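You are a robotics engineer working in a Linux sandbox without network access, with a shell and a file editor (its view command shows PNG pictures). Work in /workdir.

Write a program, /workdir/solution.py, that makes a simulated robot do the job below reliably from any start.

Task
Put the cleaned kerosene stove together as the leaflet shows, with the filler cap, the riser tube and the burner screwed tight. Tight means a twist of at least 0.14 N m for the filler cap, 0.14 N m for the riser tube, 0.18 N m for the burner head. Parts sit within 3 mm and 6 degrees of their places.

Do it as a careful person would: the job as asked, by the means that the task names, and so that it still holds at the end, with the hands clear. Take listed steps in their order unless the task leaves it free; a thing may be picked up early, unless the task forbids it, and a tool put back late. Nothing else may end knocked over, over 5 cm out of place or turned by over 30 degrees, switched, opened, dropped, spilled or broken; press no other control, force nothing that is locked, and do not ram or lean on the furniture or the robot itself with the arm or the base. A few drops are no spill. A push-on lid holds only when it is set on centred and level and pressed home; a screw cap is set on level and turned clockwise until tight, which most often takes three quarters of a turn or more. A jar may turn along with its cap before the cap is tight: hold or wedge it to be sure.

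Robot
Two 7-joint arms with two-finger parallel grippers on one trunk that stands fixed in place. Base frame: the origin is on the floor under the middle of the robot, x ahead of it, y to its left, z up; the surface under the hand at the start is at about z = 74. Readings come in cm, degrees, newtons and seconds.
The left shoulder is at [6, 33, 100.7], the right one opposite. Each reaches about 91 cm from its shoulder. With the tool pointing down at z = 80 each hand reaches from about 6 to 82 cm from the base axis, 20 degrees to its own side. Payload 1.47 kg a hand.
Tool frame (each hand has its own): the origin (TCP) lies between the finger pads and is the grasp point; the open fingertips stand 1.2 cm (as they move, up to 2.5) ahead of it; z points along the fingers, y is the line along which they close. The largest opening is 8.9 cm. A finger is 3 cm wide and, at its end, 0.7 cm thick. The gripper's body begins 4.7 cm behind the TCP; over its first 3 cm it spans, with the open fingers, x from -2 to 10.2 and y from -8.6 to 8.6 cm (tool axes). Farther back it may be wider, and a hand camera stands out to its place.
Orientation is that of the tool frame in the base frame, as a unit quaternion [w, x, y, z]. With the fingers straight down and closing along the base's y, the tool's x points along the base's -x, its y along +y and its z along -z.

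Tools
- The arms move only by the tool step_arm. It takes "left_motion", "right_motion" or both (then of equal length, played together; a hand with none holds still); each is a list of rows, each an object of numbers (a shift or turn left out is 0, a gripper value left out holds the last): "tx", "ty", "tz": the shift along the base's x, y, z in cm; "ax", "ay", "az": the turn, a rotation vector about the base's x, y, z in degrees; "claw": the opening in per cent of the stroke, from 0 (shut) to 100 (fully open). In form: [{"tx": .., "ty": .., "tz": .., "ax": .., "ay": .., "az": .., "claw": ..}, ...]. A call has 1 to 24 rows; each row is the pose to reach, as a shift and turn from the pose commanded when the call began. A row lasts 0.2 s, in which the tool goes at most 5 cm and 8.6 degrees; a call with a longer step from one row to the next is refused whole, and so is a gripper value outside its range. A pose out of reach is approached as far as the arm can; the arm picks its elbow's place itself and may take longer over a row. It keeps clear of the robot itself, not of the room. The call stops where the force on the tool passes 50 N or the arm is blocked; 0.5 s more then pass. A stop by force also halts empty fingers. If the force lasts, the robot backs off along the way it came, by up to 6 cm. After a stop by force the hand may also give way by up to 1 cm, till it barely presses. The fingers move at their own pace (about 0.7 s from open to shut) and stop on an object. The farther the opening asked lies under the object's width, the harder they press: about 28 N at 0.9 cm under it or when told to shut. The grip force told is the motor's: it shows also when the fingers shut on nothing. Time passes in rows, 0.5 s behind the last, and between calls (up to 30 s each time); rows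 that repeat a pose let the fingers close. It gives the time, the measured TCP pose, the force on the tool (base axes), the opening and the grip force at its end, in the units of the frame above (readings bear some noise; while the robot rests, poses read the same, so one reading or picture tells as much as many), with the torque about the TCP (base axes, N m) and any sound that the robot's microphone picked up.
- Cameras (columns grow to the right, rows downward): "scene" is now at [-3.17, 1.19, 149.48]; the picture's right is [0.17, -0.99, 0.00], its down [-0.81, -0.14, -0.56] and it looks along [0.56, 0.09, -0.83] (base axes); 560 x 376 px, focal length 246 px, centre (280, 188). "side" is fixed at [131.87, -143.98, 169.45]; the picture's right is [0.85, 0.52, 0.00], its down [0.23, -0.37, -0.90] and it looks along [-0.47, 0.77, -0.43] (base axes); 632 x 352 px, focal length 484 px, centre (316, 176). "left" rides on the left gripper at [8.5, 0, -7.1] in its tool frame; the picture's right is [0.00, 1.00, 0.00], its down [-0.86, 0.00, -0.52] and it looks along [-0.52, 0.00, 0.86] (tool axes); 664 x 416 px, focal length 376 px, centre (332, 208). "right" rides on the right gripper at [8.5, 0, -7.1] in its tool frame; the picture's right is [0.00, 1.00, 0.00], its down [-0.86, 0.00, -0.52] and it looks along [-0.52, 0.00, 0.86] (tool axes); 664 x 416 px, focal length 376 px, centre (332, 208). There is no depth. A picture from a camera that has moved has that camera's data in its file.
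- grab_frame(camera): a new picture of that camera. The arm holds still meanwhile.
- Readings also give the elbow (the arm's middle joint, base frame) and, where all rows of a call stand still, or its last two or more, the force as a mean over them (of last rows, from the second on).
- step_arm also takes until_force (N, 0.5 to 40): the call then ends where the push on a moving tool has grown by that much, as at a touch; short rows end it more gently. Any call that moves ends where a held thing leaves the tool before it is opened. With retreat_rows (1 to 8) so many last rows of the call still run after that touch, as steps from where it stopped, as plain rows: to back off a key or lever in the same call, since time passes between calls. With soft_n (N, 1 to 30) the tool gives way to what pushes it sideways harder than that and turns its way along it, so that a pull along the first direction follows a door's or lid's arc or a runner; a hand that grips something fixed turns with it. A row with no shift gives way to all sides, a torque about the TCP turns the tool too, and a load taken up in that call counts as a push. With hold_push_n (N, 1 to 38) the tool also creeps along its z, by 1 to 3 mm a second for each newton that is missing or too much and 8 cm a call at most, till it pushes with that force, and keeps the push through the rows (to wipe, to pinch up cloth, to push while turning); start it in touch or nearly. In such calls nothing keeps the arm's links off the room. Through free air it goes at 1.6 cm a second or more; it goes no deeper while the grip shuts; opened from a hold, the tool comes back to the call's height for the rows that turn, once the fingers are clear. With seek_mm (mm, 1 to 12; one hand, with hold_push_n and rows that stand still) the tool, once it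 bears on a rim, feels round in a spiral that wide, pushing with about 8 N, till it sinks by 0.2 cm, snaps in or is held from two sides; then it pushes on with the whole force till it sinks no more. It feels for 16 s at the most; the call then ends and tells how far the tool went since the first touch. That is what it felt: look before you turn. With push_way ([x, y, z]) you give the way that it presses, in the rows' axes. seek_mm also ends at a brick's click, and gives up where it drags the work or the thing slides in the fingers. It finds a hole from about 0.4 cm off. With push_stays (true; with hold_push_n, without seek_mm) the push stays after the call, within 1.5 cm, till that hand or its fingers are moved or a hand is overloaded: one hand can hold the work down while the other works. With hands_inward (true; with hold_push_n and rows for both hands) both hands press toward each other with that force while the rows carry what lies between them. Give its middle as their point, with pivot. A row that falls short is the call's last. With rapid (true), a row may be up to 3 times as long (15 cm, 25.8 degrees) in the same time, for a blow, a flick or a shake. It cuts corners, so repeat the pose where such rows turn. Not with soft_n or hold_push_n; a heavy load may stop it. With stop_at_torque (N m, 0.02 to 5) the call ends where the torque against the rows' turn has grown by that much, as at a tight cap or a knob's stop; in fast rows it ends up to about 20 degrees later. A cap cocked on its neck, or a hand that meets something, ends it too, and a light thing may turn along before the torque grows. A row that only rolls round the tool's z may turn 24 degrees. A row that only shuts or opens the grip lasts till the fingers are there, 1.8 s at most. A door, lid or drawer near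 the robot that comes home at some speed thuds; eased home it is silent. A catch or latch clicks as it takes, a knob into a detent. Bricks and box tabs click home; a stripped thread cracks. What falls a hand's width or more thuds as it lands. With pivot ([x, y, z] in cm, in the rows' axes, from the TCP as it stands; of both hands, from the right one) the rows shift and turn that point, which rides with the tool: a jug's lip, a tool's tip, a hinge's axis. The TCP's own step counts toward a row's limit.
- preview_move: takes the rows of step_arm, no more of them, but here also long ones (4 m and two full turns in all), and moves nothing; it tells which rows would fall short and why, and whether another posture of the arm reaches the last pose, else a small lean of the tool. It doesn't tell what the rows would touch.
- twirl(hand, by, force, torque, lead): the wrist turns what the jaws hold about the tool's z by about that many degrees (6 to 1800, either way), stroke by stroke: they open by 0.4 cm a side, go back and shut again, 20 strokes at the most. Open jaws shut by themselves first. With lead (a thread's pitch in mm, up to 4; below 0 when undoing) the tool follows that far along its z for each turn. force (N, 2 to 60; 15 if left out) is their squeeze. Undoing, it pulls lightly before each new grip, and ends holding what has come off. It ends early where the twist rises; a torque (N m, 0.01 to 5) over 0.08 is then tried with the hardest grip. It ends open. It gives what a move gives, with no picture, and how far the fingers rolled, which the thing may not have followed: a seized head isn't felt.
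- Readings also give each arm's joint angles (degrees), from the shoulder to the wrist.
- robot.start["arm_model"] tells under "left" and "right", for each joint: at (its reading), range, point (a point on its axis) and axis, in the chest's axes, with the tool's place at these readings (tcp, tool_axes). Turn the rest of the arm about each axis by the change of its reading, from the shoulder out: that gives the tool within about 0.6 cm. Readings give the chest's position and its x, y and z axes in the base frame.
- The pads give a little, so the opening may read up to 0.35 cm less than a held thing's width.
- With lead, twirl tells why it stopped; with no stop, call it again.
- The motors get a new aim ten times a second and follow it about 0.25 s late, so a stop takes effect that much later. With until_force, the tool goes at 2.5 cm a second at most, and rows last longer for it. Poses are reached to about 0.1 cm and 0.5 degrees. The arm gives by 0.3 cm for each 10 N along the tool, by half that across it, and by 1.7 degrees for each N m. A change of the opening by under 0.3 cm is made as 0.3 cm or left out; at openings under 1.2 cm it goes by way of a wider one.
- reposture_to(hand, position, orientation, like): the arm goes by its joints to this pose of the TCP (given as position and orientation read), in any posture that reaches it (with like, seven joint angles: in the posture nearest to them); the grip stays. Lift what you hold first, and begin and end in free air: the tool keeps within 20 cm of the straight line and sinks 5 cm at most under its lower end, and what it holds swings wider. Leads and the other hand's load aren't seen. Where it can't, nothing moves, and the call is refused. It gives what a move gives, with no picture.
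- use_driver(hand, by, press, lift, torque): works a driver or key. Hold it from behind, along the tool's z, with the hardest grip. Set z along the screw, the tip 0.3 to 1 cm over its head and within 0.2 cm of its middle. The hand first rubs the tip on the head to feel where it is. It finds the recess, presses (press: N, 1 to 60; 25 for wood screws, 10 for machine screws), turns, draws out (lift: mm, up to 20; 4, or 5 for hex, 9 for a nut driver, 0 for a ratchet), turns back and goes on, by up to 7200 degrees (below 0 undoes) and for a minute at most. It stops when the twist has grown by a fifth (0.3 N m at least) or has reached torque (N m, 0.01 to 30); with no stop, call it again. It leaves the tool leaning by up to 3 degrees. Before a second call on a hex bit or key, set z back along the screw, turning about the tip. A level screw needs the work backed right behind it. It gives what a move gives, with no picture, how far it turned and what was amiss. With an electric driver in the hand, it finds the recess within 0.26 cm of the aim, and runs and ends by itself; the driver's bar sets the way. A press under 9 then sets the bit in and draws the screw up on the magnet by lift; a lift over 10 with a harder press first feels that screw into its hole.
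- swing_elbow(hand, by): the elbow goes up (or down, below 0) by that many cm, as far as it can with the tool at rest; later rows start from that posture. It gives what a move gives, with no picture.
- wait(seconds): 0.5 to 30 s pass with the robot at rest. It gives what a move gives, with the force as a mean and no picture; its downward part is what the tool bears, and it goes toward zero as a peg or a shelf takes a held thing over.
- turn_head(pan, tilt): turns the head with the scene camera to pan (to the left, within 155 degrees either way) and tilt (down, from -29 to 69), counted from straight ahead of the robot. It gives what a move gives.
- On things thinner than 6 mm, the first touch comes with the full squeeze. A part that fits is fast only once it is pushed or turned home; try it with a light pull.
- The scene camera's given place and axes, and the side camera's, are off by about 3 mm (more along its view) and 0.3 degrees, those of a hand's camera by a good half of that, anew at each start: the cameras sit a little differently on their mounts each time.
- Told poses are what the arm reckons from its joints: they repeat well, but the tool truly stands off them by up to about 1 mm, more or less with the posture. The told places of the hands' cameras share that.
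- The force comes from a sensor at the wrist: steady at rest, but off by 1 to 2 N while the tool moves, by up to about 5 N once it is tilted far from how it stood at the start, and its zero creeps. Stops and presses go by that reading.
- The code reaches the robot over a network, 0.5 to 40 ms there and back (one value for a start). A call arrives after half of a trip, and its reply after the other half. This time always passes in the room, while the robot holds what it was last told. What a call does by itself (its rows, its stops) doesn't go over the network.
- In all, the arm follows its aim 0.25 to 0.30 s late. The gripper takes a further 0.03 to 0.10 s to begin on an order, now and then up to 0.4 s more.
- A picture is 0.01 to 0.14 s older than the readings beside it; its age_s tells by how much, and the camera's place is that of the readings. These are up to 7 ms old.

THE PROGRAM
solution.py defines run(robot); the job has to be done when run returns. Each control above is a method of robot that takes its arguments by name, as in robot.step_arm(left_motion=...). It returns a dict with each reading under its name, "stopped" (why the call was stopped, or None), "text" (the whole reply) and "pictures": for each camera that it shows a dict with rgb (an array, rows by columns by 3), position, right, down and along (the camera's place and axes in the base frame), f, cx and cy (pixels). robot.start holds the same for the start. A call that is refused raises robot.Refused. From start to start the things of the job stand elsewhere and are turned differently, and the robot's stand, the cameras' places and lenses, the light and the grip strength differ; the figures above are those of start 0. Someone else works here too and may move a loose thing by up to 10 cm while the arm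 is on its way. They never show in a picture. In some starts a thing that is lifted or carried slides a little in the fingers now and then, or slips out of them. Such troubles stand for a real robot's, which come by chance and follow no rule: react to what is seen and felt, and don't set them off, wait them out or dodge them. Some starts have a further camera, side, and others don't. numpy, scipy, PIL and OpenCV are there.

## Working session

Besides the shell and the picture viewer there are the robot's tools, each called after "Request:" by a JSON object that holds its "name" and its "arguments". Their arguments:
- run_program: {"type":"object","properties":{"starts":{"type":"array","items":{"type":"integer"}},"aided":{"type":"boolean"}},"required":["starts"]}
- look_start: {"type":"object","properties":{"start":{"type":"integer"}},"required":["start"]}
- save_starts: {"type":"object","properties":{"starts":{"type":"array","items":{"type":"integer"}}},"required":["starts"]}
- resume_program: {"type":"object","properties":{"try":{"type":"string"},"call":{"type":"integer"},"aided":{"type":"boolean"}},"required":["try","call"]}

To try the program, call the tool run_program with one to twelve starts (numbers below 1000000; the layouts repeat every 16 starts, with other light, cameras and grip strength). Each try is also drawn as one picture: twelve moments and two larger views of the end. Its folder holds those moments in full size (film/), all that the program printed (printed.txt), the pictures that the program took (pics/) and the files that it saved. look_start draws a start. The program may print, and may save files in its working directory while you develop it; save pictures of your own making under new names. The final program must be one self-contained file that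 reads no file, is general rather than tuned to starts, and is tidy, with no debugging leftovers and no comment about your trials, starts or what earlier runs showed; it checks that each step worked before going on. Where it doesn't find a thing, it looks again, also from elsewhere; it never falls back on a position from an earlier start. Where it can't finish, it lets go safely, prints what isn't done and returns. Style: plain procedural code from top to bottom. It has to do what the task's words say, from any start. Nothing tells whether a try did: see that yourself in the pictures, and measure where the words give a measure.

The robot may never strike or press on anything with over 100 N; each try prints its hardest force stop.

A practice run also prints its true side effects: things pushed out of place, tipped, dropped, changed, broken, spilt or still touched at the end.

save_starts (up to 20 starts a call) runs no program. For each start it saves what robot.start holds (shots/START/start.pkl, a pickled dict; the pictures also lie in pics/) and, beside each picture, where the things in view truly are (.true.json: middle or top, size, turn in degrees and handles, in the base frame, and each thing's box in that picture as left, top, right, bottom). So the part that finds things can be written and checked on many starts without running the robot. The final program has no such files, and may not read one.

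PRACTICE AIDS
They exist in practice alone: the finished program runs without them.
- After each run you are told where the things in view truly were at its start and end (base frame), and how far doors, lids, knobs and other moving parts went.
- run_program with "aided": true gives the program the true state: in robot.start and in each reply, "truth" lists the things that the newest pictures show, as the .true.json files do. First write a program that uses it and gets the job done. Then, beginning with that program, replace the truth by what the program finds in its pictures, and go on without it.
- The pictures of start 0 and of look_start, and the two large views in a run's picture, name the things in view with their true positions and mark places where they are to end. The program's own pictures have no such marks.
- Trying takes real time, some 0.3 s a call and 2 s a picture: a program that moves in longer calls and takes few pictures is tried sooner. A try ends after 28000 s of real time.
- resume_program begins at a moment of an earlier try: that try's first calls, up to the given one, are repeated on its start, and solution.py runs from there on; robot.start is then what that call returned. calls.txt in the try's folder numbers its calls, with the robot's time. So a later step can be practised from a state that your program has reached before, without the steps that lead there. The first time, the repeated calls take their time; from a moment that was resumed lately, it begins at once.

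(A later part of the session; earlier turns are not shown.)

View /workdir/tmp/a.png

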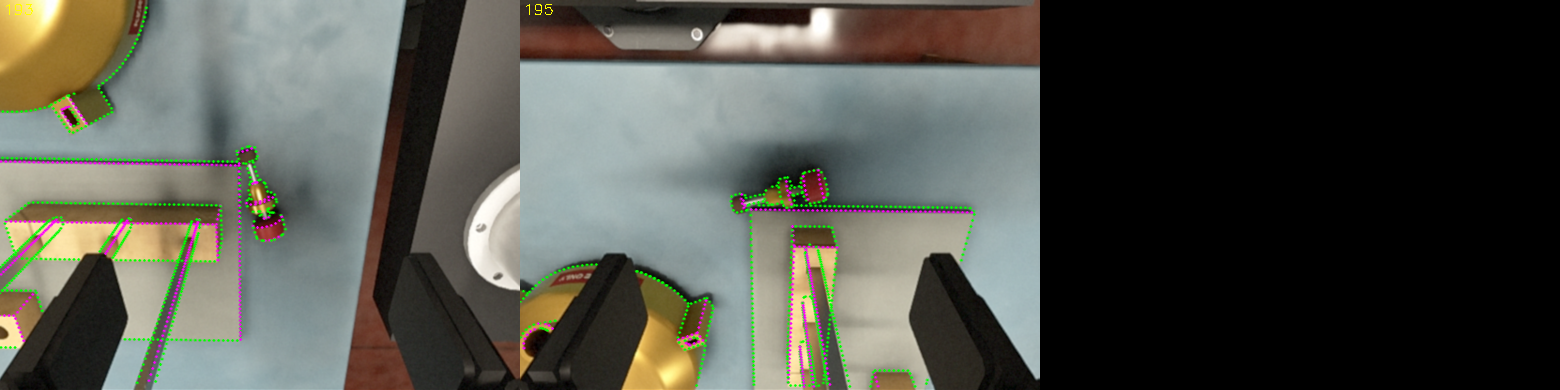

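```bash
cd /workdir && ls && cat src/60_grasp.py
```

```text
dev
pics
runs
shots
solution.py
src
start0
tmp
# ------------------------------------------------------------------ grasping

# Grips: the width, the height of the grip's middle, how far the fingertips reach beyond it,
# and by how much the tool may lean off the part's axis.
GRIPS = {'filler cap': [(2.86, 0.95, 0.5, (0,)), (2.86, 0.9, 0.3, (30, 45, 60, 75)), (2.86, 0.45, 0.15, (115, 130, 145))],
         'pump plunger': [(2.38, 6.45, 1.0, (0, 20, 40)), (2.38, 6.45, 0.25, (60, 75, 90, 115, 140))],
         'riser tube': [(2.64, 1.1, 0.65, (0,)), (2.64, 1.15, 0.4, (35, 65, 75, 90)), (2.64, 1.15, 0.1, (45, 55))],
         'spirit cup': [(5.38, 0.7, 0.45, (0,)), (5.38, 0.9, 0.3, (35, 50)), (5.38, 0.25, 0.15, (130, 145, 153))],
         'burner head': [(4.18, 4.15, 0.5, (0,)), (5.36, 3.35, 0.9, (20, 35, 50, 65, 90, 150)), (5.36, 3.1, 0.45, (115, 125, 135))],
         'flame ring': [(4.98, 1.1, 0.6, (0,)), (4.98, 1.2, 0.25, (20, 35, 50))],
         'flame cap': [(2.36, 1.75, 0.4, (0,)), (3.38, 1.1, 0.3, (30, 50, 65, 90, 125, 150))],
         'leg': [(0.48, 15.5, 1.9, (0, 20, 35)),
                 *((width, height, reach, leans) for height in (10, 6.5, 3, 13.5)
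                   for width, reach, leans in ((0.98, 0.1, (90,)), (0.98, -0.97, (55, 125)), (0.48, 0.3, (90,)), (0.48, -0.7, (55, 125))))],
         'pan ring': [(2.7, 0.55, 1.0, (0,)), (2.7, 0.55, 0.35, (0,))]}
PROBES = [(0, 0), (0, 0.08), (0, -0.08), (0.28, 0), (-0.28, 0), (0, 0.16), (0, -0.16), (0.28, 0.1), (-0.28, -0.1),
          (0.28, -0.1), (-0.28, 0.1), (0.55, 0), (-0.55, 0), (0, 0.25), (0, -0.25)]


def grasp(name, grip, lean, roll=0):
    """A tool pose in the part's frame: rolled about the part's axis and leaning off it about the jaws' line."""
    width, height, reach, _ = grip
    return (shift(0, 7.54 * (name == 'pan ring'), height) @ turn(Z, roll) @ turn(X, 180) @ turn(Y, lean)
            @ shift(0, 0, reach - fingertip(width)))


def grasps(name):
    """All grasps of a part as (awkwardness, tool pose, width), the easiest first.

    A grasp is awkward as far as it leans, or if it hides a leg's arm or the plunger's rod from the camera.
    A small part may also be taken by its ends, or with the edges of the fingers.
    """
    def hides(lean, roll):
        return name in LEGS and roll == 180 and abs(lean) < 45 or name == 'pump plunger' and 30 < lean < 70

    found = []
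    for grip in GRIPS[kind(name)]:
        rolls = (0, 180) if name == 'pan ring' else (0,) if name in PROFILES else (0, 180) if grip[0] < 0.6 else (90, 270)
        found += [(abs(lean) + 100 * hides(lean, roll), grasp(name, grip, lean, roll), grip[0])
                  for lean in sorted({side * lean for lean in grip[3] for side in (1, -1)}) for roll in rolls]
    if name in SMALL:
        length, (_, plain, width) = 2 * middle(name)[2], found[0]
        found += [(90, shift(0, 0, length / 2) @ turn(X, 90) @ shift(0, 0, 0.4 - fingertip(length)), length)]
        found += [(160, plain @ shift(aside, 0, 0), width) for aside in (0.9, -0.9)]
    return sorted(found, key=lambda f: f[0])


def alike(name, P):
    """The poses that differ from P only by a roll of a round part, and are worth trying."""
    if name not in PROFILES:
        return [P]
    level = frame(rot(Z, heading(P[:3, 2])) @ rot(Y, angle(P[:3, 2], Z)), P[:3, 3])
    return [level @ turn(Z, roll) for roll in range(0, 360, 15)]


def way_out(P):
    """The direction in which a part at P is lifted."""
    return P[:3, 2] if P[2, 2] > 0.7 else Z


def can_lift(hand, T, way, width, tree):
    return (all(clearance(shift(length * way) @ T, width, tree.data) > least for length, least in ((2, 0), (4, 0.3), (6, 0.8), (9, 0.8)))
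            and posture(hand, shift(8.7 * way) @ T) is not None)


def ways_to_hold(hand, name, P, G, width, tree, spares):
    """The ways in which the jaws can shut or open on a part at P with the grasp G, as (ease, pose, opening), the best first."""
    for spare in spares:
        ways = [(ease(hand, Q @ G, (width + spare, width), tree), Q) for Q in alike(name, P)]
        ways = [(merit + 0.1 * spare, Q, width + spare) for merit, Q in ways
                if merit is not None and can_lift(hand, Q @ G, way_out(P), width, tree)]
        if ways:
            return sorted(ways, key=lambda way: -way[0])
    return []


def workable(name, P, choices, trees, spares=(2.0, 1.4, 0.9, 0.6)):
    """Those of the choices (hand, number of the grasp) that work on a part at P, each with its ways."""
    every = grasps(name)
    found = {(hand, k): ways_to_hold(hand, name, P, *every[k][1:], trees[hand], spares) for hand, k in choices}
    return {choice: ways for choice, ways in found.items() if ways}


def sideways(name, G):
    """Whether the grasp G is one for a lying leg."""
    return name in LEGS and G[2, 2] > -0.7


def top_grasps(name, hand, goal, tree):
    """The numbers of the plain grasps at a leg's top with which the hand can put it at goal."""
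    return [k for _, k in workable(name, goal, [(hand, k) for k in range(5)], {hand: tree}, [0.8])]


def endings(name, goal, choices, trees):
    """The options that put a part at goal. A leg that is held from the side, square and low, gets there by the other hand."""
    every = grasps(name)
    found = workable(name, goal, [(hand, k) for hand, k in choices if not sideways(name, every[k][1])], trees, [0.8])
    low = [(hand, k) for hand, k in choices if name in LEGS and abs(every[k][1][2, 2]) < 0.1 and every[k][1][2, 3] < 11]
    for hand in HANDS if low else ():
        if top_grasps(name, hand, goal, trees[hand]):
            found.update({(giver, k): [(every[k][1][2, 3] / 30 - 0.8,)] for giver, k in low if giver != hand})
    return found


def best_plan(name, takes, puts):
    """The best of the options that serve both to take a part and to put it; its merit is -9 if there is none."""
    plans = [{'merit': -9}]
    for hand, k in sorted(takes.keys() & puts.keys()):
        (awkward, G, width), (merit, P, opening), ways = grasps(name)[k], takes[hand, k][0], puts[hand, k]
        plans.append({'merit': merit + ways[0][0] + 0.02 * min(len(ways), 5) - awkward / 300 - 0.3 * STATE['tried'][name, hand, k],
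                      'hand': hand, 'number': k, 'pose': P, 'grasp': G, 'width': width, 'opening': opening})
    return max(plans, key=lambda plan: plan['merit'])


def free_spots(name, cloud):
    """A few spots with even ground and room for the part, amid the things that stand on the table."""
    corners = np.vstack([apply(POSES[thing], SHAPES[thing]['V'])[:, :2] for thing in ('tank', *PLATES)])
    spots = TOP[Delaunay(corners).find_simplex(TOP) >= 0][::3]
    size = 3 if name in LEGS else np.ptp(SHAPES[name]['V'], axis=0).max() / 2 + 0.5
    rim = np.array([rot(Z, a) @ X * size for a in range(0, 360, 30)])
    even = np.ptp(ground(np.c_[spots, 0 * spots[:, 0]][:, None] + rim), axis=1) == 0
    room = cloud.query(spots)[0]
    merit = np.minimum(room, 10) - np.linalg.norm(spots - centre_of(name)[:2], axis=1) / 20
    chosen = []
    for i in np.argsort(-merit):
        if even[i] and room[i] > size + 0.5 and all(np.linalg.norm(spots[i] - spot) > 7 for spot in chosen):
            chosen.append(spots[i])
    return chosen[:5]


def places_to_lay(name):
    """Poses in which the part can be set down for a while, the most upright first."""
    points = things(name)
    cloud = cKDTree(points[points[:, 2] > TABLE + PLATE + 0.3, :2])
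    spots = free_spots(name, cloud)
    steady = rests('leg')[:2] if name in LEGS else [rest for rest in rests(name) if rest[2, 2] > -0.6]
    places = [laid(name, spot, rot(Z, yaw) @ rest) for rest in steady for spot in spots
              for yaw in range(0, 360, 360 if rest[2, 2] > 0.99 else 45)]
    slots = [POSES['rack'] @ slot for leg, slot in zip(LEGS, RACK_SLOTS) if leg == name]
    return [P for P in places if cloud.query(apply(P, POINTS[kind(name)])[:, :2])[0].min() > 0.8] + slots


def stopovers(name, places, takes, finals, trees):
    """Yields (merit, plan, place) for the places where the part can be laid and then be taken better, or is at least more upright."""
    for place in places:
        plan = best_plan(name, takes, workable(name, place, takes, trees, [0.8]))
        if plan['merit'] > -5:
            then = best_plan(name, workable(name, place, finals, trees, [1.4]), finals)
            if then['merit'] > -5 or place[2, 2] > POSES[name][2, 2] + 0.4:
                yield plan['merit'] + then['merit'] + place[2, 2], plan, place


def route(name, goal):
    """A plan that brings the part to goal, or else to a place where it is laid down and taken anew.

    Returns the plan and that place, if there is one. If the hand cannot get low enough, the place is just above the ground.
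    """
    trees = {hand: surroundings(hand, name) for hand in HANDS}
    for most, good in ((0, 0.6), (180, -5)):
        choices = [(hand, k) for hand in HANDS for k, (awkward, _, _) in enumerate(grasps(name)) if awkward <= most]
        takes = workable(name, POSES[name], choices, trees)
        plan = best_plan(name, takes, endings(name, goal, takes, trees))
        if plan['merit'] > good:
            return plan, None
    finals = endings(name, goal, choices, trees)
    for above in (0, 0.35):
        routes = list(islice(stopovers(name, [shift(0, 0, above) @ P for P in places_to_lay(name)], takes, finals, trees), 12))
        if routes:
            return max(routes, key=lambda way: way[0])[1:]
    raise Trouble('there is no way to take the %s' % name)


def take(name, plan):
    """Picks a part up, or takes it from the other hand, after a last look at it from just before the grasp."""
    hand, P, G, width = plan['hand'], plan['pose'], plan['grasp'], plan['width']
    go(hand, P @ G @ shift(0, 0, -5), min(plan['opening'] + 1, STROKE))
    view = look(hand)
    spread = [0.15, 0.15, 0.15, 0.7, 0.7, 0.01 if name in PROFILES else 1]
    T, support = polish(name, P, among(name, [view]), 0.25 * view['T'][:3, :2].T, spread, (7, 4, 2.5, 2))
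    log('  last look', round(support, 2), T[:3, 3] - P[:3, 3], round(distance(T, P)[1], 1))
    if support < 0.2:
        raise Trouble('the %s is no longer where it was seen' % name)
    move(hand, T @ G @ shift(0, 0, -3.5), opening=plan['opening'])
    deeper = 0.3 * sideways(name, G)   # a lying leg is so flat that the fingertips must touch the ground
    move(hand, T @ G @ shift(0, 0, deeper), 1.0, until_force=4)
    reached = distance(tool(hand), T @ G @ shift(0, 0, deeper / 2))[0] < 0.3
    if reached:
        set_gap(hand, max(width - 1.0, 0))
    log('took', name, reached, gap(hand), width, (np.linalg.inv(T @ G) @ tool(hand))[:3, 3])
    if not reached or abs(gap(hand) - width) > 0.4:
        set_gap(hand, plan['opening'])
        move(hand, T @ G @ shift(0, 0, -5))
        raise Trouble('the fingers missed the %s' % name)
    grip = np.linalg.inv(tool(hand)) @ T
    grip[1, 3] -= apply(grip @ G, [0, 0, 2])[1]
    STATE[hand].update({'load': name, 'grip': grip, 'held at': gap(hand)})
    STATE['taken'].add(name)
    if STATE[other(hand)]['load'] == name:
        let_go(other(hand))
    move(hand, shift(6 * way_out(T)) @ tool(hand))


def pinch(hand):
    """The middle of where the pads touch the load, in the tool's frame."""
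    points = apply(STATE[hand]['grip'], POINTS[kind(STATE[hand]['load'])])
    pad = [1.5, 9, fingertip(gap(hand)) - 0.1]
    away = gap(hand) / 2 - np.abs(points[:, 1]) + np.maximum(np.c_[np.abs(points[:, :2]), points[:, 2]] - pad, 0).sum(1)
    return np.average(points, 0, np.exp((away.min() - away) / 0.1)) * [1, 0, 1]


def in_hand(hand, view):
    """Measures how the load sits in the fingers, where it may have slid or swung. Returns the share of its edges that are seen.

    A fit that hides some of the edges counts for less.
    """
    name, grip, pads = STATE[hand]['load'], STATE[hand]['grip'], shift(pinch(hand))
    shape = SHAPES[kind(name)]
    seen = {**view, 'T': STATE[hand]['mount'], 'hiders': [(hider, np.eye(4)) for hider, _ in view['hiders'][:2]]}
    own = {**shape, 'V': apply(np.linalg.inv(pads) @ grip, shape['V']), 'N': shape['N'] @ grip[:3, :3].T}
    down, step = -view['tool'][2, :3] * [1, 0, 1], min(10, 50 / np.ptp(own['V'], axis=0).max())
    spread = [0.12, 0.05, 0.3, 1, 0.5, 1] if name in LEGS else [0.12, 0.05, 0.12, 4 if name == 'pan ring' else 1, 3, 1]
    usual, fits = max(len(outline(seen, own, pads)[0]), 150), []
    for k in sorted(range(-10, 11), key=abs):
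        for slide in np.arange(0, slack(name) + 0.1, 0.5):
            T, support = fit(own, shift(down * slide) @ pads @ turn(Y, step * k), [seen], spread, (8, 4, 2.5, 2))
            shown = min(len(outline(seen, own, T)[0]) / usual, 1)
            fits.append((support * np.sqrt(shown) + 0.05 * (k == 0) + 0.015 * (k == slide == 0), support, T))
        _, support, T = max(fits, key=lambda f: f[0])
        if k >= 2 and support > 0.35:
            break
    log('in hand', round(support, 2), T[:3, 3] - pads[:3, 3], rotvec(T[:3, :3]))
    STATE[hand]['grip'] = T @ np.linalg.inv(pads) @ grip
    view['hiders'][2] = (shape, view['tool'] @ STATE[hand]['grip'])
    if wrong_way_round(name, STATE[hand]['grip'], [seen]):
        STATE[hand]['grip'] = reversed_cap(STATE[hand]['grip'])
        raise Trouble('the %s is the wrong way round' % name)
    return support


def carry_to(hand, P):
    """The tool pose that puts the load at P."""
    return P @ np.linalg.inv(STATE[hand]['grip'])


def ways_to_put(hand, goal):
    name, G = STATE[hand]['load'], np.linalg.inv(STATE[hand]['grip'])
    return [way[1] for way in ways_to_hold(hand, name, goal, G, gap(hand) + 0.1, surroundings(hand), [0.7])]


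def let_go(hand):
    name = STATE[hand]['load']
    POSES[name], STATE[hand]['load'] = tool(hand) @ STATE[hand]['grip'], None
    set_gap(hand, gap(hand) + 0.9)
    move(hand, tool(hand) @ shift(0, 0, -5))


def hand_over(hand):
    """Holds a leg, which it has by the side, aslant in free air for the other hand to take by the top. Returns that hand."""
    name, taker, tree, meetings = STATE[hand]['load'], other(hand), cKDTree(things()), []
    _, G, width = grasps(name)[min(top_grasps(name, taker, seat(name), surroundings(taker)), default=0)]
    for x, y, z, yaw, roll in np.mgrid[38:55:8, -20:21:10, 86:101:7, 0:360:30, 0:360:90].reshape(5, -1).T:
        P = frame(rot(Z, yaw) @ rot(Y, 45) @ rot(Z, roll), (x, y, z)) @ shift(0, 0, -10)
        T = carry_to(hand, P)
        giving = ease(hand, T, [3], tree) if angle(T[:3, 2], -Z) < 60 and room_at(hand, T, 3, tree, True) > 2.2 else None
        if giving is not None:
            taking = ease(taker, P @ G, (width + 3, width), cKDTree(np.r_[tree.data, arm_points(hand, posture(hand, T), 3)]))
            if taking is not None:
                meetings.append((giving + taking - z / 200, T))
    if not meetings:
        raise Trouble('there is no room to hand the %s over' % name)
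    engage(hand)
    log('meeting', len(meetings), round(max(m[0] for m in meetings), 2))
    go(hand, max(meetings, key=lambda meeting: meeting[0])[1])
    in_hand(hand, look(hand))
    take(name, {'hand': taker, 'pose': tool(hand) @ STATE[hand]['grip'], 'grasp': G, 'width': width, 'opening': width + 2})
    return taker


def load_from(hand, goal):
    """Where the load is, in the goal's frame."""
    return (np.linalg.inv(goal) @ tool(hand) @ STATE[hand]['grip'])[:3, 3]


def lower(hand, goal, force, beyond):
    """Lowers the load along the goal's axis till it meets the force or is so far beyond. Returns its height above the goal."""
    move(hand, carry_to(hand, goal @ shift(0, 0, -beyond)), 0.4, until_force=force)
    log('  lowered', round(load_from(hand, goal)[2], 2))
    return load_from(hand, goal)[2]


def probe(hand, goal, entry):
    """Lowers a long part into its hole, trying a little aside as long as it meets the rim. Returns whether it went in.

    A part that meets no bottom has gone past the hole.
    """
    for dx, dy in PROBES:
        aside = goal @ shift(dx, dy, 0)
        move(hand, carry_to(hand, aside @ shift(0, 0, max(load_from(hand, goal)[2], entry) + 0.4)))
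        height = lower(hand, aside, 3, 1.2)
        if 0.6 < height < entry - 0.3:
            height = lower(hand, aside, 8, 1.2)
        if height < entry - 1:
            return -1 < height < entry - 2
    return False


def feel(hand, goal):
    """Lowers a round part onto its seat, feeling round for the way in if it meets the rim. Returns whether it went in."""
    beyond = 0.15 if STATE[hand]['load'] == 'pan ring' else 0.6
    move(hand, carry_to(hand, goal @ shift(0, 0, load_from(hand, goal)[2])))
    if lower(hand, goal, 7, beyond) > 0.22:
        play(hand, [row()] * 4, hold_push_n=9, seek_mm=4, push_way=(-goal[:3, 2]).tolist())
        log('seek', load_from(hand, goal))
    x, y, height = load_from(hand, goal)
    return height <= 0.22 or lower(hand, goal @ shift(x, y, 0), 7, beyond) <= 0.22


def insert(hand, goal, entry):
    """Brings the load straight down to the goal, which it begins to enter at the height entry, and lets go."""
    name = STATE[hand]['load']
    above = carry_to(hand, goal @ shift(0, 0, entry + slack(name) + 1))
    if np.linalg.norm(load_from(hand, goal)[:2]) > 2 or distance(tool(hand), above)[1] > 10:
        go(hand, above)
    if not (probe(hand, goal, entry) if entry > 2 else feel(hand, goal)):
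        move(hand, shift(goal[:3, 2] * (entry + 2)) @ tool(hand))
        raise Trouble('the %s did not go in' % name)
    let_go(hand)


def lay_down(hand, places):
    """Sets the load down gently at the first of the places that the hand can reach."""
    name = STATE[hand]['load']
    engage(hand)
    for place in places:
        for P in ways_to_put(hand, shift(0, 0, 0.35) @ place)[:1]:
            in_rack = name in LEGS and P[2, 2] > 0.9
            go(hand, carry_to(hand, shift(0, 0, 8 if in_rack else 4) @ P))
            in_hand(hand, look(hand))
            if in_rack:
                return insert(hand, place, 3)
            move(hand, carry_to(hand, shift(0, 0, -1.3) @ P), 0.4, until_force=3)
            return let_go(hand)
    raise Trouble('there is no place to lay the %s down' % name)
```

```bash
cd /workdir && cat src/70_mount.py src/80_run.py
```

```text
# ------------------------------------------------------------------ mounting

ORDER = ('filler cap', 'pump plunger', 'riser tube', 'spirit cup', 'burner head', 'flame ring', 'flame cap', *LEGS, 'pan ring')
RISER = CENTRE_NECK @ shift(0, 0, 0.05)
BURNER = RISER @ shift(0, 0, 3.68)
# For each part: its place in the tank's frame, how far above that it first meets what takes it,
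# and how far above that it comes to rest when it is only set on.
SEATS = {'filler cap': (FILLER_NECK, 1.0, 0.52), 'pump plunger': (PUMP_MOUTH @ shift(0, 0, -3.96), 3.96, 0),
         'riser tube': (RISER, 0.95, 0.48), 'spirit cup': (RISER @ shift(0, 0, 3.4), 1.29, 0),
         'burner head': (BURNER, 1.01, 0.42), 'flame ring': (BURNER @ shift(0, 0, 3.48), 1.4, 0),
         'flame cap': (BURNER @ shift(0, 0, 4.2), 0.7, 0), 'pan ring': (shift(0, 0, 19.22), 1.41, 0),
         **{name: (place @ shift(0, 0, -3.5), 3.5, 0) for name, place in zip(LEGS, SOCKETS)}}
TWISTS = {'filler cap': 0.14, 'riser tube': 0.14, 'burner head': 0.18}
PITCH = 0.15


def seat(name):
    return POSES['tank'] @ SEATS[name][0]


def rest_on_seat(name):
    return seat(name) @ shift(0, 0, SEATS[name][2])


def lookout(hand, name, P, rolls):
    """A tool pose that holds the load above P, turned by one of the rolls, with the seat in view; None if there is none."""
    entry, rest = SEATS[name][1:]
    hover = entry - rest + np.clip(0.8 + 1.6 * np.abs(SHAPES[kind(name)]['V'][:, 1]).max(), slack(name) + 1, 5.5)
    tree = cKDTree(obstacles(hand))
    for ahead, back in ((0, 0), (0, 3), (4, 6), (-4, 6), (8, 9), (-8, 9)):
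        for roll in rolls:
            T = carry_to(hand, P @ turn(Z, roll) @ shift(0, 0, hover)) @ shift(ahead, 0, -back)
            x, y, depth = apply(np.linalg.inv(T @ STATE[hand]['mount']) @ seat(name), [0, 0, entry])
            if abs(x) < 0.7 * depth and abs(y) < 0.42 * depth and room_at(hand, T, gap(hand), tree) > 0.9 and not mishaps(hand, T):
                q = posture(hand, T)
                if q is not None and arm_clearance(hand, q, tree) > 1:
                    return T
    return None


def aim(hand, name):
    """Hovers over the seat and looks at it and the load from two sides. Returns the pose at which the load will rest."""
    for _ in range(3):
        engage(hand)
        ways, views = ways_to_put(hand, rest_on_seat(name)), []
        for rolls in ((70, -70, 45, -45, 25, -25), (0,)) if ways else ():
            T = lookout(hand, name, ways[0], rolls)
            if T is not None:
                go(hand, T)
                views.append(look(hand))
                if in_hand(hand, views[-1]) < 0.22:
                    raise Trouble('the %s is not seen in the fingers' % name)
        if not views:
            raise Trouble('the %s cannot be brought to its place as it is held' % name)
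        place = np.linalg.inv(POSES['tank']) @ ways[0]
        if find_stove(views):
            return POSES['tank'] @ place
        seek_stove()
    raise Trouble('the place of the %s was not found' % name)


def put(hand, name):
    """Sets the load onto its seat and lets go."""
    goal = aim(hand, name)
    insert(hand, goal, SEATS[name][1] - SEATS[name][2])
    POSES[name] = goal
    STATE['mounted'].append(name)


def inspect(name, views):
    """Checks by sight that a part sits straight and centred on its seat. Returns how high above it."""
    place = np.linalg.inv(POSES['tank']) @ POSES[name]
    if not find_stove(views, name):
        seek_stove()
        raise Trouble('the stove has been moved')
    expected = POSES['tank'] @ place
    POSES[name], support = refit(name, expected, views)
    off = np.linalg.inv(seat(name)) @ POSES[name]
    askew = angle(off[:3, 2], Z) if name in PROFILES else distance(off, np.eye(4))[1]
    log('CHECK', name, round(support, 2), off[:3, 3], round(askew, 1))
    centred = np.linalg.norm(off[:2, 3]) < (0.2 if name == 'pan ring' else 0.32)
    raised = off[2, 3] - SEATS[name][2]
    if support < (0.38 if name in LEGS else 0.25) or not centred or raised > 0.3 or askew > (5.5 if raised > 0 else 9):
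        STATE['mounted'].remove(name)
        raise Trouble('the %s does not sit in its place' % name)
    if name in PROFILES:
        POSES[name] = expected
    return off[2, 3]


def holds(hand, tree):
    """The ways to hold the tank by a leg's socket or by the empty pump tube, as (ease, tool pose, width)."""
    ways = []
    for roll in (0, 180):
        for lean in (5, 15, 25, 35, 50, 65):
            tip = shift(0.6 - 1.544 * np.cos(np.radians(lean)), 0, -1.7) @ turn(Y, -lean) @ turn(X, 180) @ turn(Z, roll)
            ways += [(place @ tip @ shift(0, 0, -fingertip(1.2)), 1.2) for place in SOCKETS]
    if 'pump plunger' not in STATE['mounted']:
        ways += [(PUMP_MOUTH @ grasp('tank', (2.14, -0.9, 0.7, ()), lean, roll), 2.14)
                 for lean in (-40, 0, 40) for roll in range(0, 360, 45)]
    ways = [(ease(hand, POSES['tank'] @ T, (width + 1.8, width + 0.5), tree), POSES['tank'] @ T, width) for T, width in ways]
    return [way for way in ways if way[0] is not None]


def plan_turning(name):
    """Chooses the hand that turns a part, its first grasp, how far it can turn, and how the other hand holds the tank."""
    grip, tree, plans = GRIPS[name][0], cKDTree(things(name)), []
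    turned = [grasp(name, grip, 0, -roll) for roll in range(0, 360, 15)]
    for hand in HANDS:
        merits = [ease(hand, seat(name) @ G, (grip[0] + 0.9, grip[0]), tree) for G in turned]
        usable = [(k, seat(name) @ G, posture(hand, seat(name) @ G)) for k, G in enumerate(turned) if merits[k] is not None]
        for merit, hold, width in holds(other(hand), tree):
            arm, scores = cKDTree(arm_points(other(hand), posture(other(hand), hold), width + 1.8)), np.full(len(turned), -9.0)
            for k, T, q in usable:
                room = min(arm_clearance(hand, q, arm), *(clearance(shift(0, 0, up) @ T, grip[0] + 2, arm.data) for up in (0, 6, 14)))
                scores[k] = merits[k] + 0.1 * min(room, 3) if room > 1.2 else -9
            for steps in (12, 10, 8, 6, 4):
                least = np.min([np.roll(scores, -k) for k in range(steps + 1)], 0)
                plans.append((merit + least.max() + steps / 20, hand, turned[np.argmax(least)], 15 * steps, hold, width))
    best = max(plans, key=lambda plan: plan[0], default=[-9])
    if best[0] < -5:
        raise Trouble('the tank cannot be held while the %s is turned' % name)
    log('turning', round(best[0], 2), best[1], round(heading((seat(name) @ best[2])[:3, 0])), best[3], best[4][:3, 3], best[4][:3, 2], best[5])
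    return best[1:]


def hold_tank(hand, T, width):
    """Shuts the hand on the tank at T, after a look at the tank from close by."""
    engage(hand)
    own = np.linalg.inv(POSES['tank']) @ T
    go(hand, T @ shift(0, 0, -5), width + 4)
    if not find_stove([look(hand)]):
        seek_stove()
        raise Trouble('the stove has been moved')
    T = POSES['tank'] @ own
    move(hand, T @ shift(0, 0, -3), opening=width + 1.8)
    STATE[hand]['holds tank'] = True
    move(hand, T, 1.0, until_force=4)
    set_gap(hand, width - 0.9)
    if abs(gap(hand) - width) > 0.4:
        raise Trouble('the fingers missed the tank')


def release_tank(hand):
    set_gap(hand, gap(hand) + 1.8)
    move(hand, tool(hand) @ shift(0, 0, -5))
    STATE[hand]['holds tank'] = False


def twist(hand):
    return reading(hand, 'wrist_torque')[2]


def roll_tool(hand, degrees, pace, **options):
    """Rolls the tool about its own z at pace degrees a row; clockwise from above. Returns why it was stopped, or None."""
    shares = np.linspace(0, 1, int(abs(degrees) / pace) + 2)[1:]
    return play(hand, [row(spin=tool(hand)[:3, 2] * degrees * share) for share in shares], **options)['stopped']


def stroke(hand, span, pace, wanted):
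    """Turns what the jaws hold clockwise by span, or till it resists with the wanted twist.

    Returns how far it went and the twist that it met.
    """
    start, zero, felt = tool(hand), twist(hand), [0.0]
    resisted = roll_tool(hand, span, pace, stop_at_torque=0.1)
    while resisted and distance(start, tool(hand))[1] < span + 5 and np.mean(felt[-2:]) < wanted and felt[-1] < 1.15 * wanted:
        play(hand, [row(spin=(0, 0, -2))] * 2)
        felt.append(twist(hand) - zero)
        resisted = len(felt) < 20 and max(felt[-3:]) > 0.05
    log('   twist', np.array(felt[1:]))
    return distance(start, tool(hand))[1], max(np.mean(felt[-2:]), felt[-1] / 1.15)


def tighten(name):
    """Screws a part that sits on its stud tight, stroke by stroke, while the other hand holds the tank."""
    hand, G, span, *hold = plan_turning(name)
    width, wanted, views, met = GRIPS[name][0][0], 1.4 * TWISTS[name], [], [0]
    hold_tank(other(hand), *hold)
    for aside in (-min(span, 90), 0):
        go(hand, seat(name) @ shift(0, 0, 6) @ turn(Z, aside) @ G, width + 2)
        views.append(look(hand))
    inspect(name, views)
    height = (np.linalg.inv(seat(name)) @ POSES[name])[2, 3]
    move(hand, seat(name) @ shift(0, 0, height + 2) @ G, opening=width + 0.9)
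    while height > -0.5 and len(met) < 30 and met[-1] < wanted and sum(felt > 1.1 * TWISTS[name] for felt in met) < 3:
        move(hand, seat(name) @ shift(0, 0, max(height, 0)) @ G)
        set_gap(hand, width - 1)
        if abs(gap(hand) - width) > 0.4:
            break
        free = height - PITCH * span / 360 > SEATS[name][2] - 0.36
        turned, felt = stroke(hand, span if free else min(span, 135), 20 if free else 6, wanted)
        height, met = height - PITCH * turned / 360, met + [felt]
        POSES[name] = seat(name) @ shift(0, 0, max(height, 0))
        set_gap(hand, width + 0.9)
        if felt < wanted:
            roll_tool(hand, -turned, 22)
    set_gap(hand, width + 0.9)
    move(hand, shift(0, 0, 6) @ tool(hand))
    engage(other(hand))
    release_tank(other(hand))
    log('tightened', name, np.array(met), 'height', round(height, 2))
    if max(met) < 1.1 * TWISTS[name]:
        raise Trouble('the %s is not tight' % name)
    POSES[name] = seat(name)


def pick_up(name):
    """Finds a part and takes it so that it can be put in its place, if need be after setting it down anew."""
    for _ in range(4):
        sight(name)
        plan, place = route(name, rest_on_seat(name))
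        log('plan', plan['hand'], round(plan['merit'], 2), plan['width'], round(plan['opening'], 1), 'tilt', round(angle((plan['pose'] @ plan['grasp'])[:3, 2], -Z)), 'lean', grasps(name)[plan['number']][0], place is not None)
        STATE['tried'][name, plan['hand'], plan['number']] += 1
        engage(plan['hand'])
        take(name, plan)
        if place is None:
            return plan['hand']
        lay_down(plan['hand'], [place] + places_to_lay(name))
    raise Trouble('the %s could not be turned the right way up' % name)


def mount(name):
    """Takes a part, from wherever it is, to its place on the stove, fixes it there and checks it."""
    if name not in STATE['mounted']:
        hand = next((hand for hand in HANDS if STATE[hand]['load'] == name), None) or pick_up(name)
        put(hand_over(hand) if sideways(name, STATE[hand]['grip']) else hand, name)
        checkpoint('put ' + name)
    if name in TWISTS:
        tighten(name)
    if inspect(name, look_at(name)) > 0.3:
        raise Trouble('the %s is not home' % name)
    checkpoint('done ' + name)
# ------------------------------------------------------------------- the job


def free_hands():
    """Lays down what the hands hold and lets go of the tank."""
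    for hand in HANDS:
        if STATE[hand]['holds tank']:
            park(other(hand))
            release_tank(hand)
        if STATE[hand]['load']:
            lay_down(hand, places_to_lay(STATE[hand]['load']))


def persist(step, *arguments, tries=7):
    """Does a step, again and again if there is trouble. Returns the last trouble, or None once it has worked.

    The hands are freed before the first try and every third one.
    A fit or a search that has nothing to go by ends in a ValueError or an IndexError.
    """
    for attempt in range(tries):
        try:
            if attempt % 3 == 0 or any(STATE[hand]['holds tank'] for hand in HANDS):
                free_hands()
            step(*arguments)
            return None
        except (Trouble, STATE['robot'].Refused, ValueError, IndexError) as trouble:
            print('Trouble: %s.' % trouble)
            log('TROUBLE', trouble)
            last = trouble
    return last


def assemble(left):
    """Mounts the parts in order and strikes each off the list. A leg that will not go on may wait for the other legs."""
    postponed = set()
    while left:
        name = left[0]
        if not persist(mount, name):
            left.remove(name)
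        elif name in LEGS and left[1] in LEGS and name not in postponed:
            postponed.add(name)
            left.insert(-1, left.pop(0))
        else:
            return


def clear_hands():
    """Parks the hands. A load that could not be laid down elsewhere is first lowered straight down till it touches."""
    for hand in HANDS:
        if STATE[hand]['load']:
            lowest = apply(tool(hand) @ STATE[hand]['grip'], POINTS[kind(STATE[hand]['load'])])[:, 2].min()
            move(hand, shift(0, 0, TABLE - 0.5 - lowest) @ tool(hand), 1.0, until_force=3)
            let_go(hand)
    for hand in HANDS:
        park(hand)


def run(robot):
    STATE.update(robot=robot, now=robot.start, clutter=NOTHING, surveys=0, engaged='right',
                 mounted=[], taken=set(), fallen={}, lost=set(), tried=Counter())
    for hand in HANDS:
        STATE[hand] = {'bias': np.eye(4), 'mount': TOLD_MOUNT[hand], 'sent': told_pose(hand), 'missed': [],
                       'load': None, 'holds tank': False}
    for hand in HANDS:
        move(hand, shift(0, 0, max(0, 108 - tool(hand)[2, 3])) @ tool(hand))
    left = list(ORDER)
    if not persist(survey, tries=4):
        checkpoint('surveyed')
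        assemble(left)
    persist(clear_hands, tries=3)
    print('Not done: %s.' % ', '.join(left) if left else 'The stove is put together.')
```

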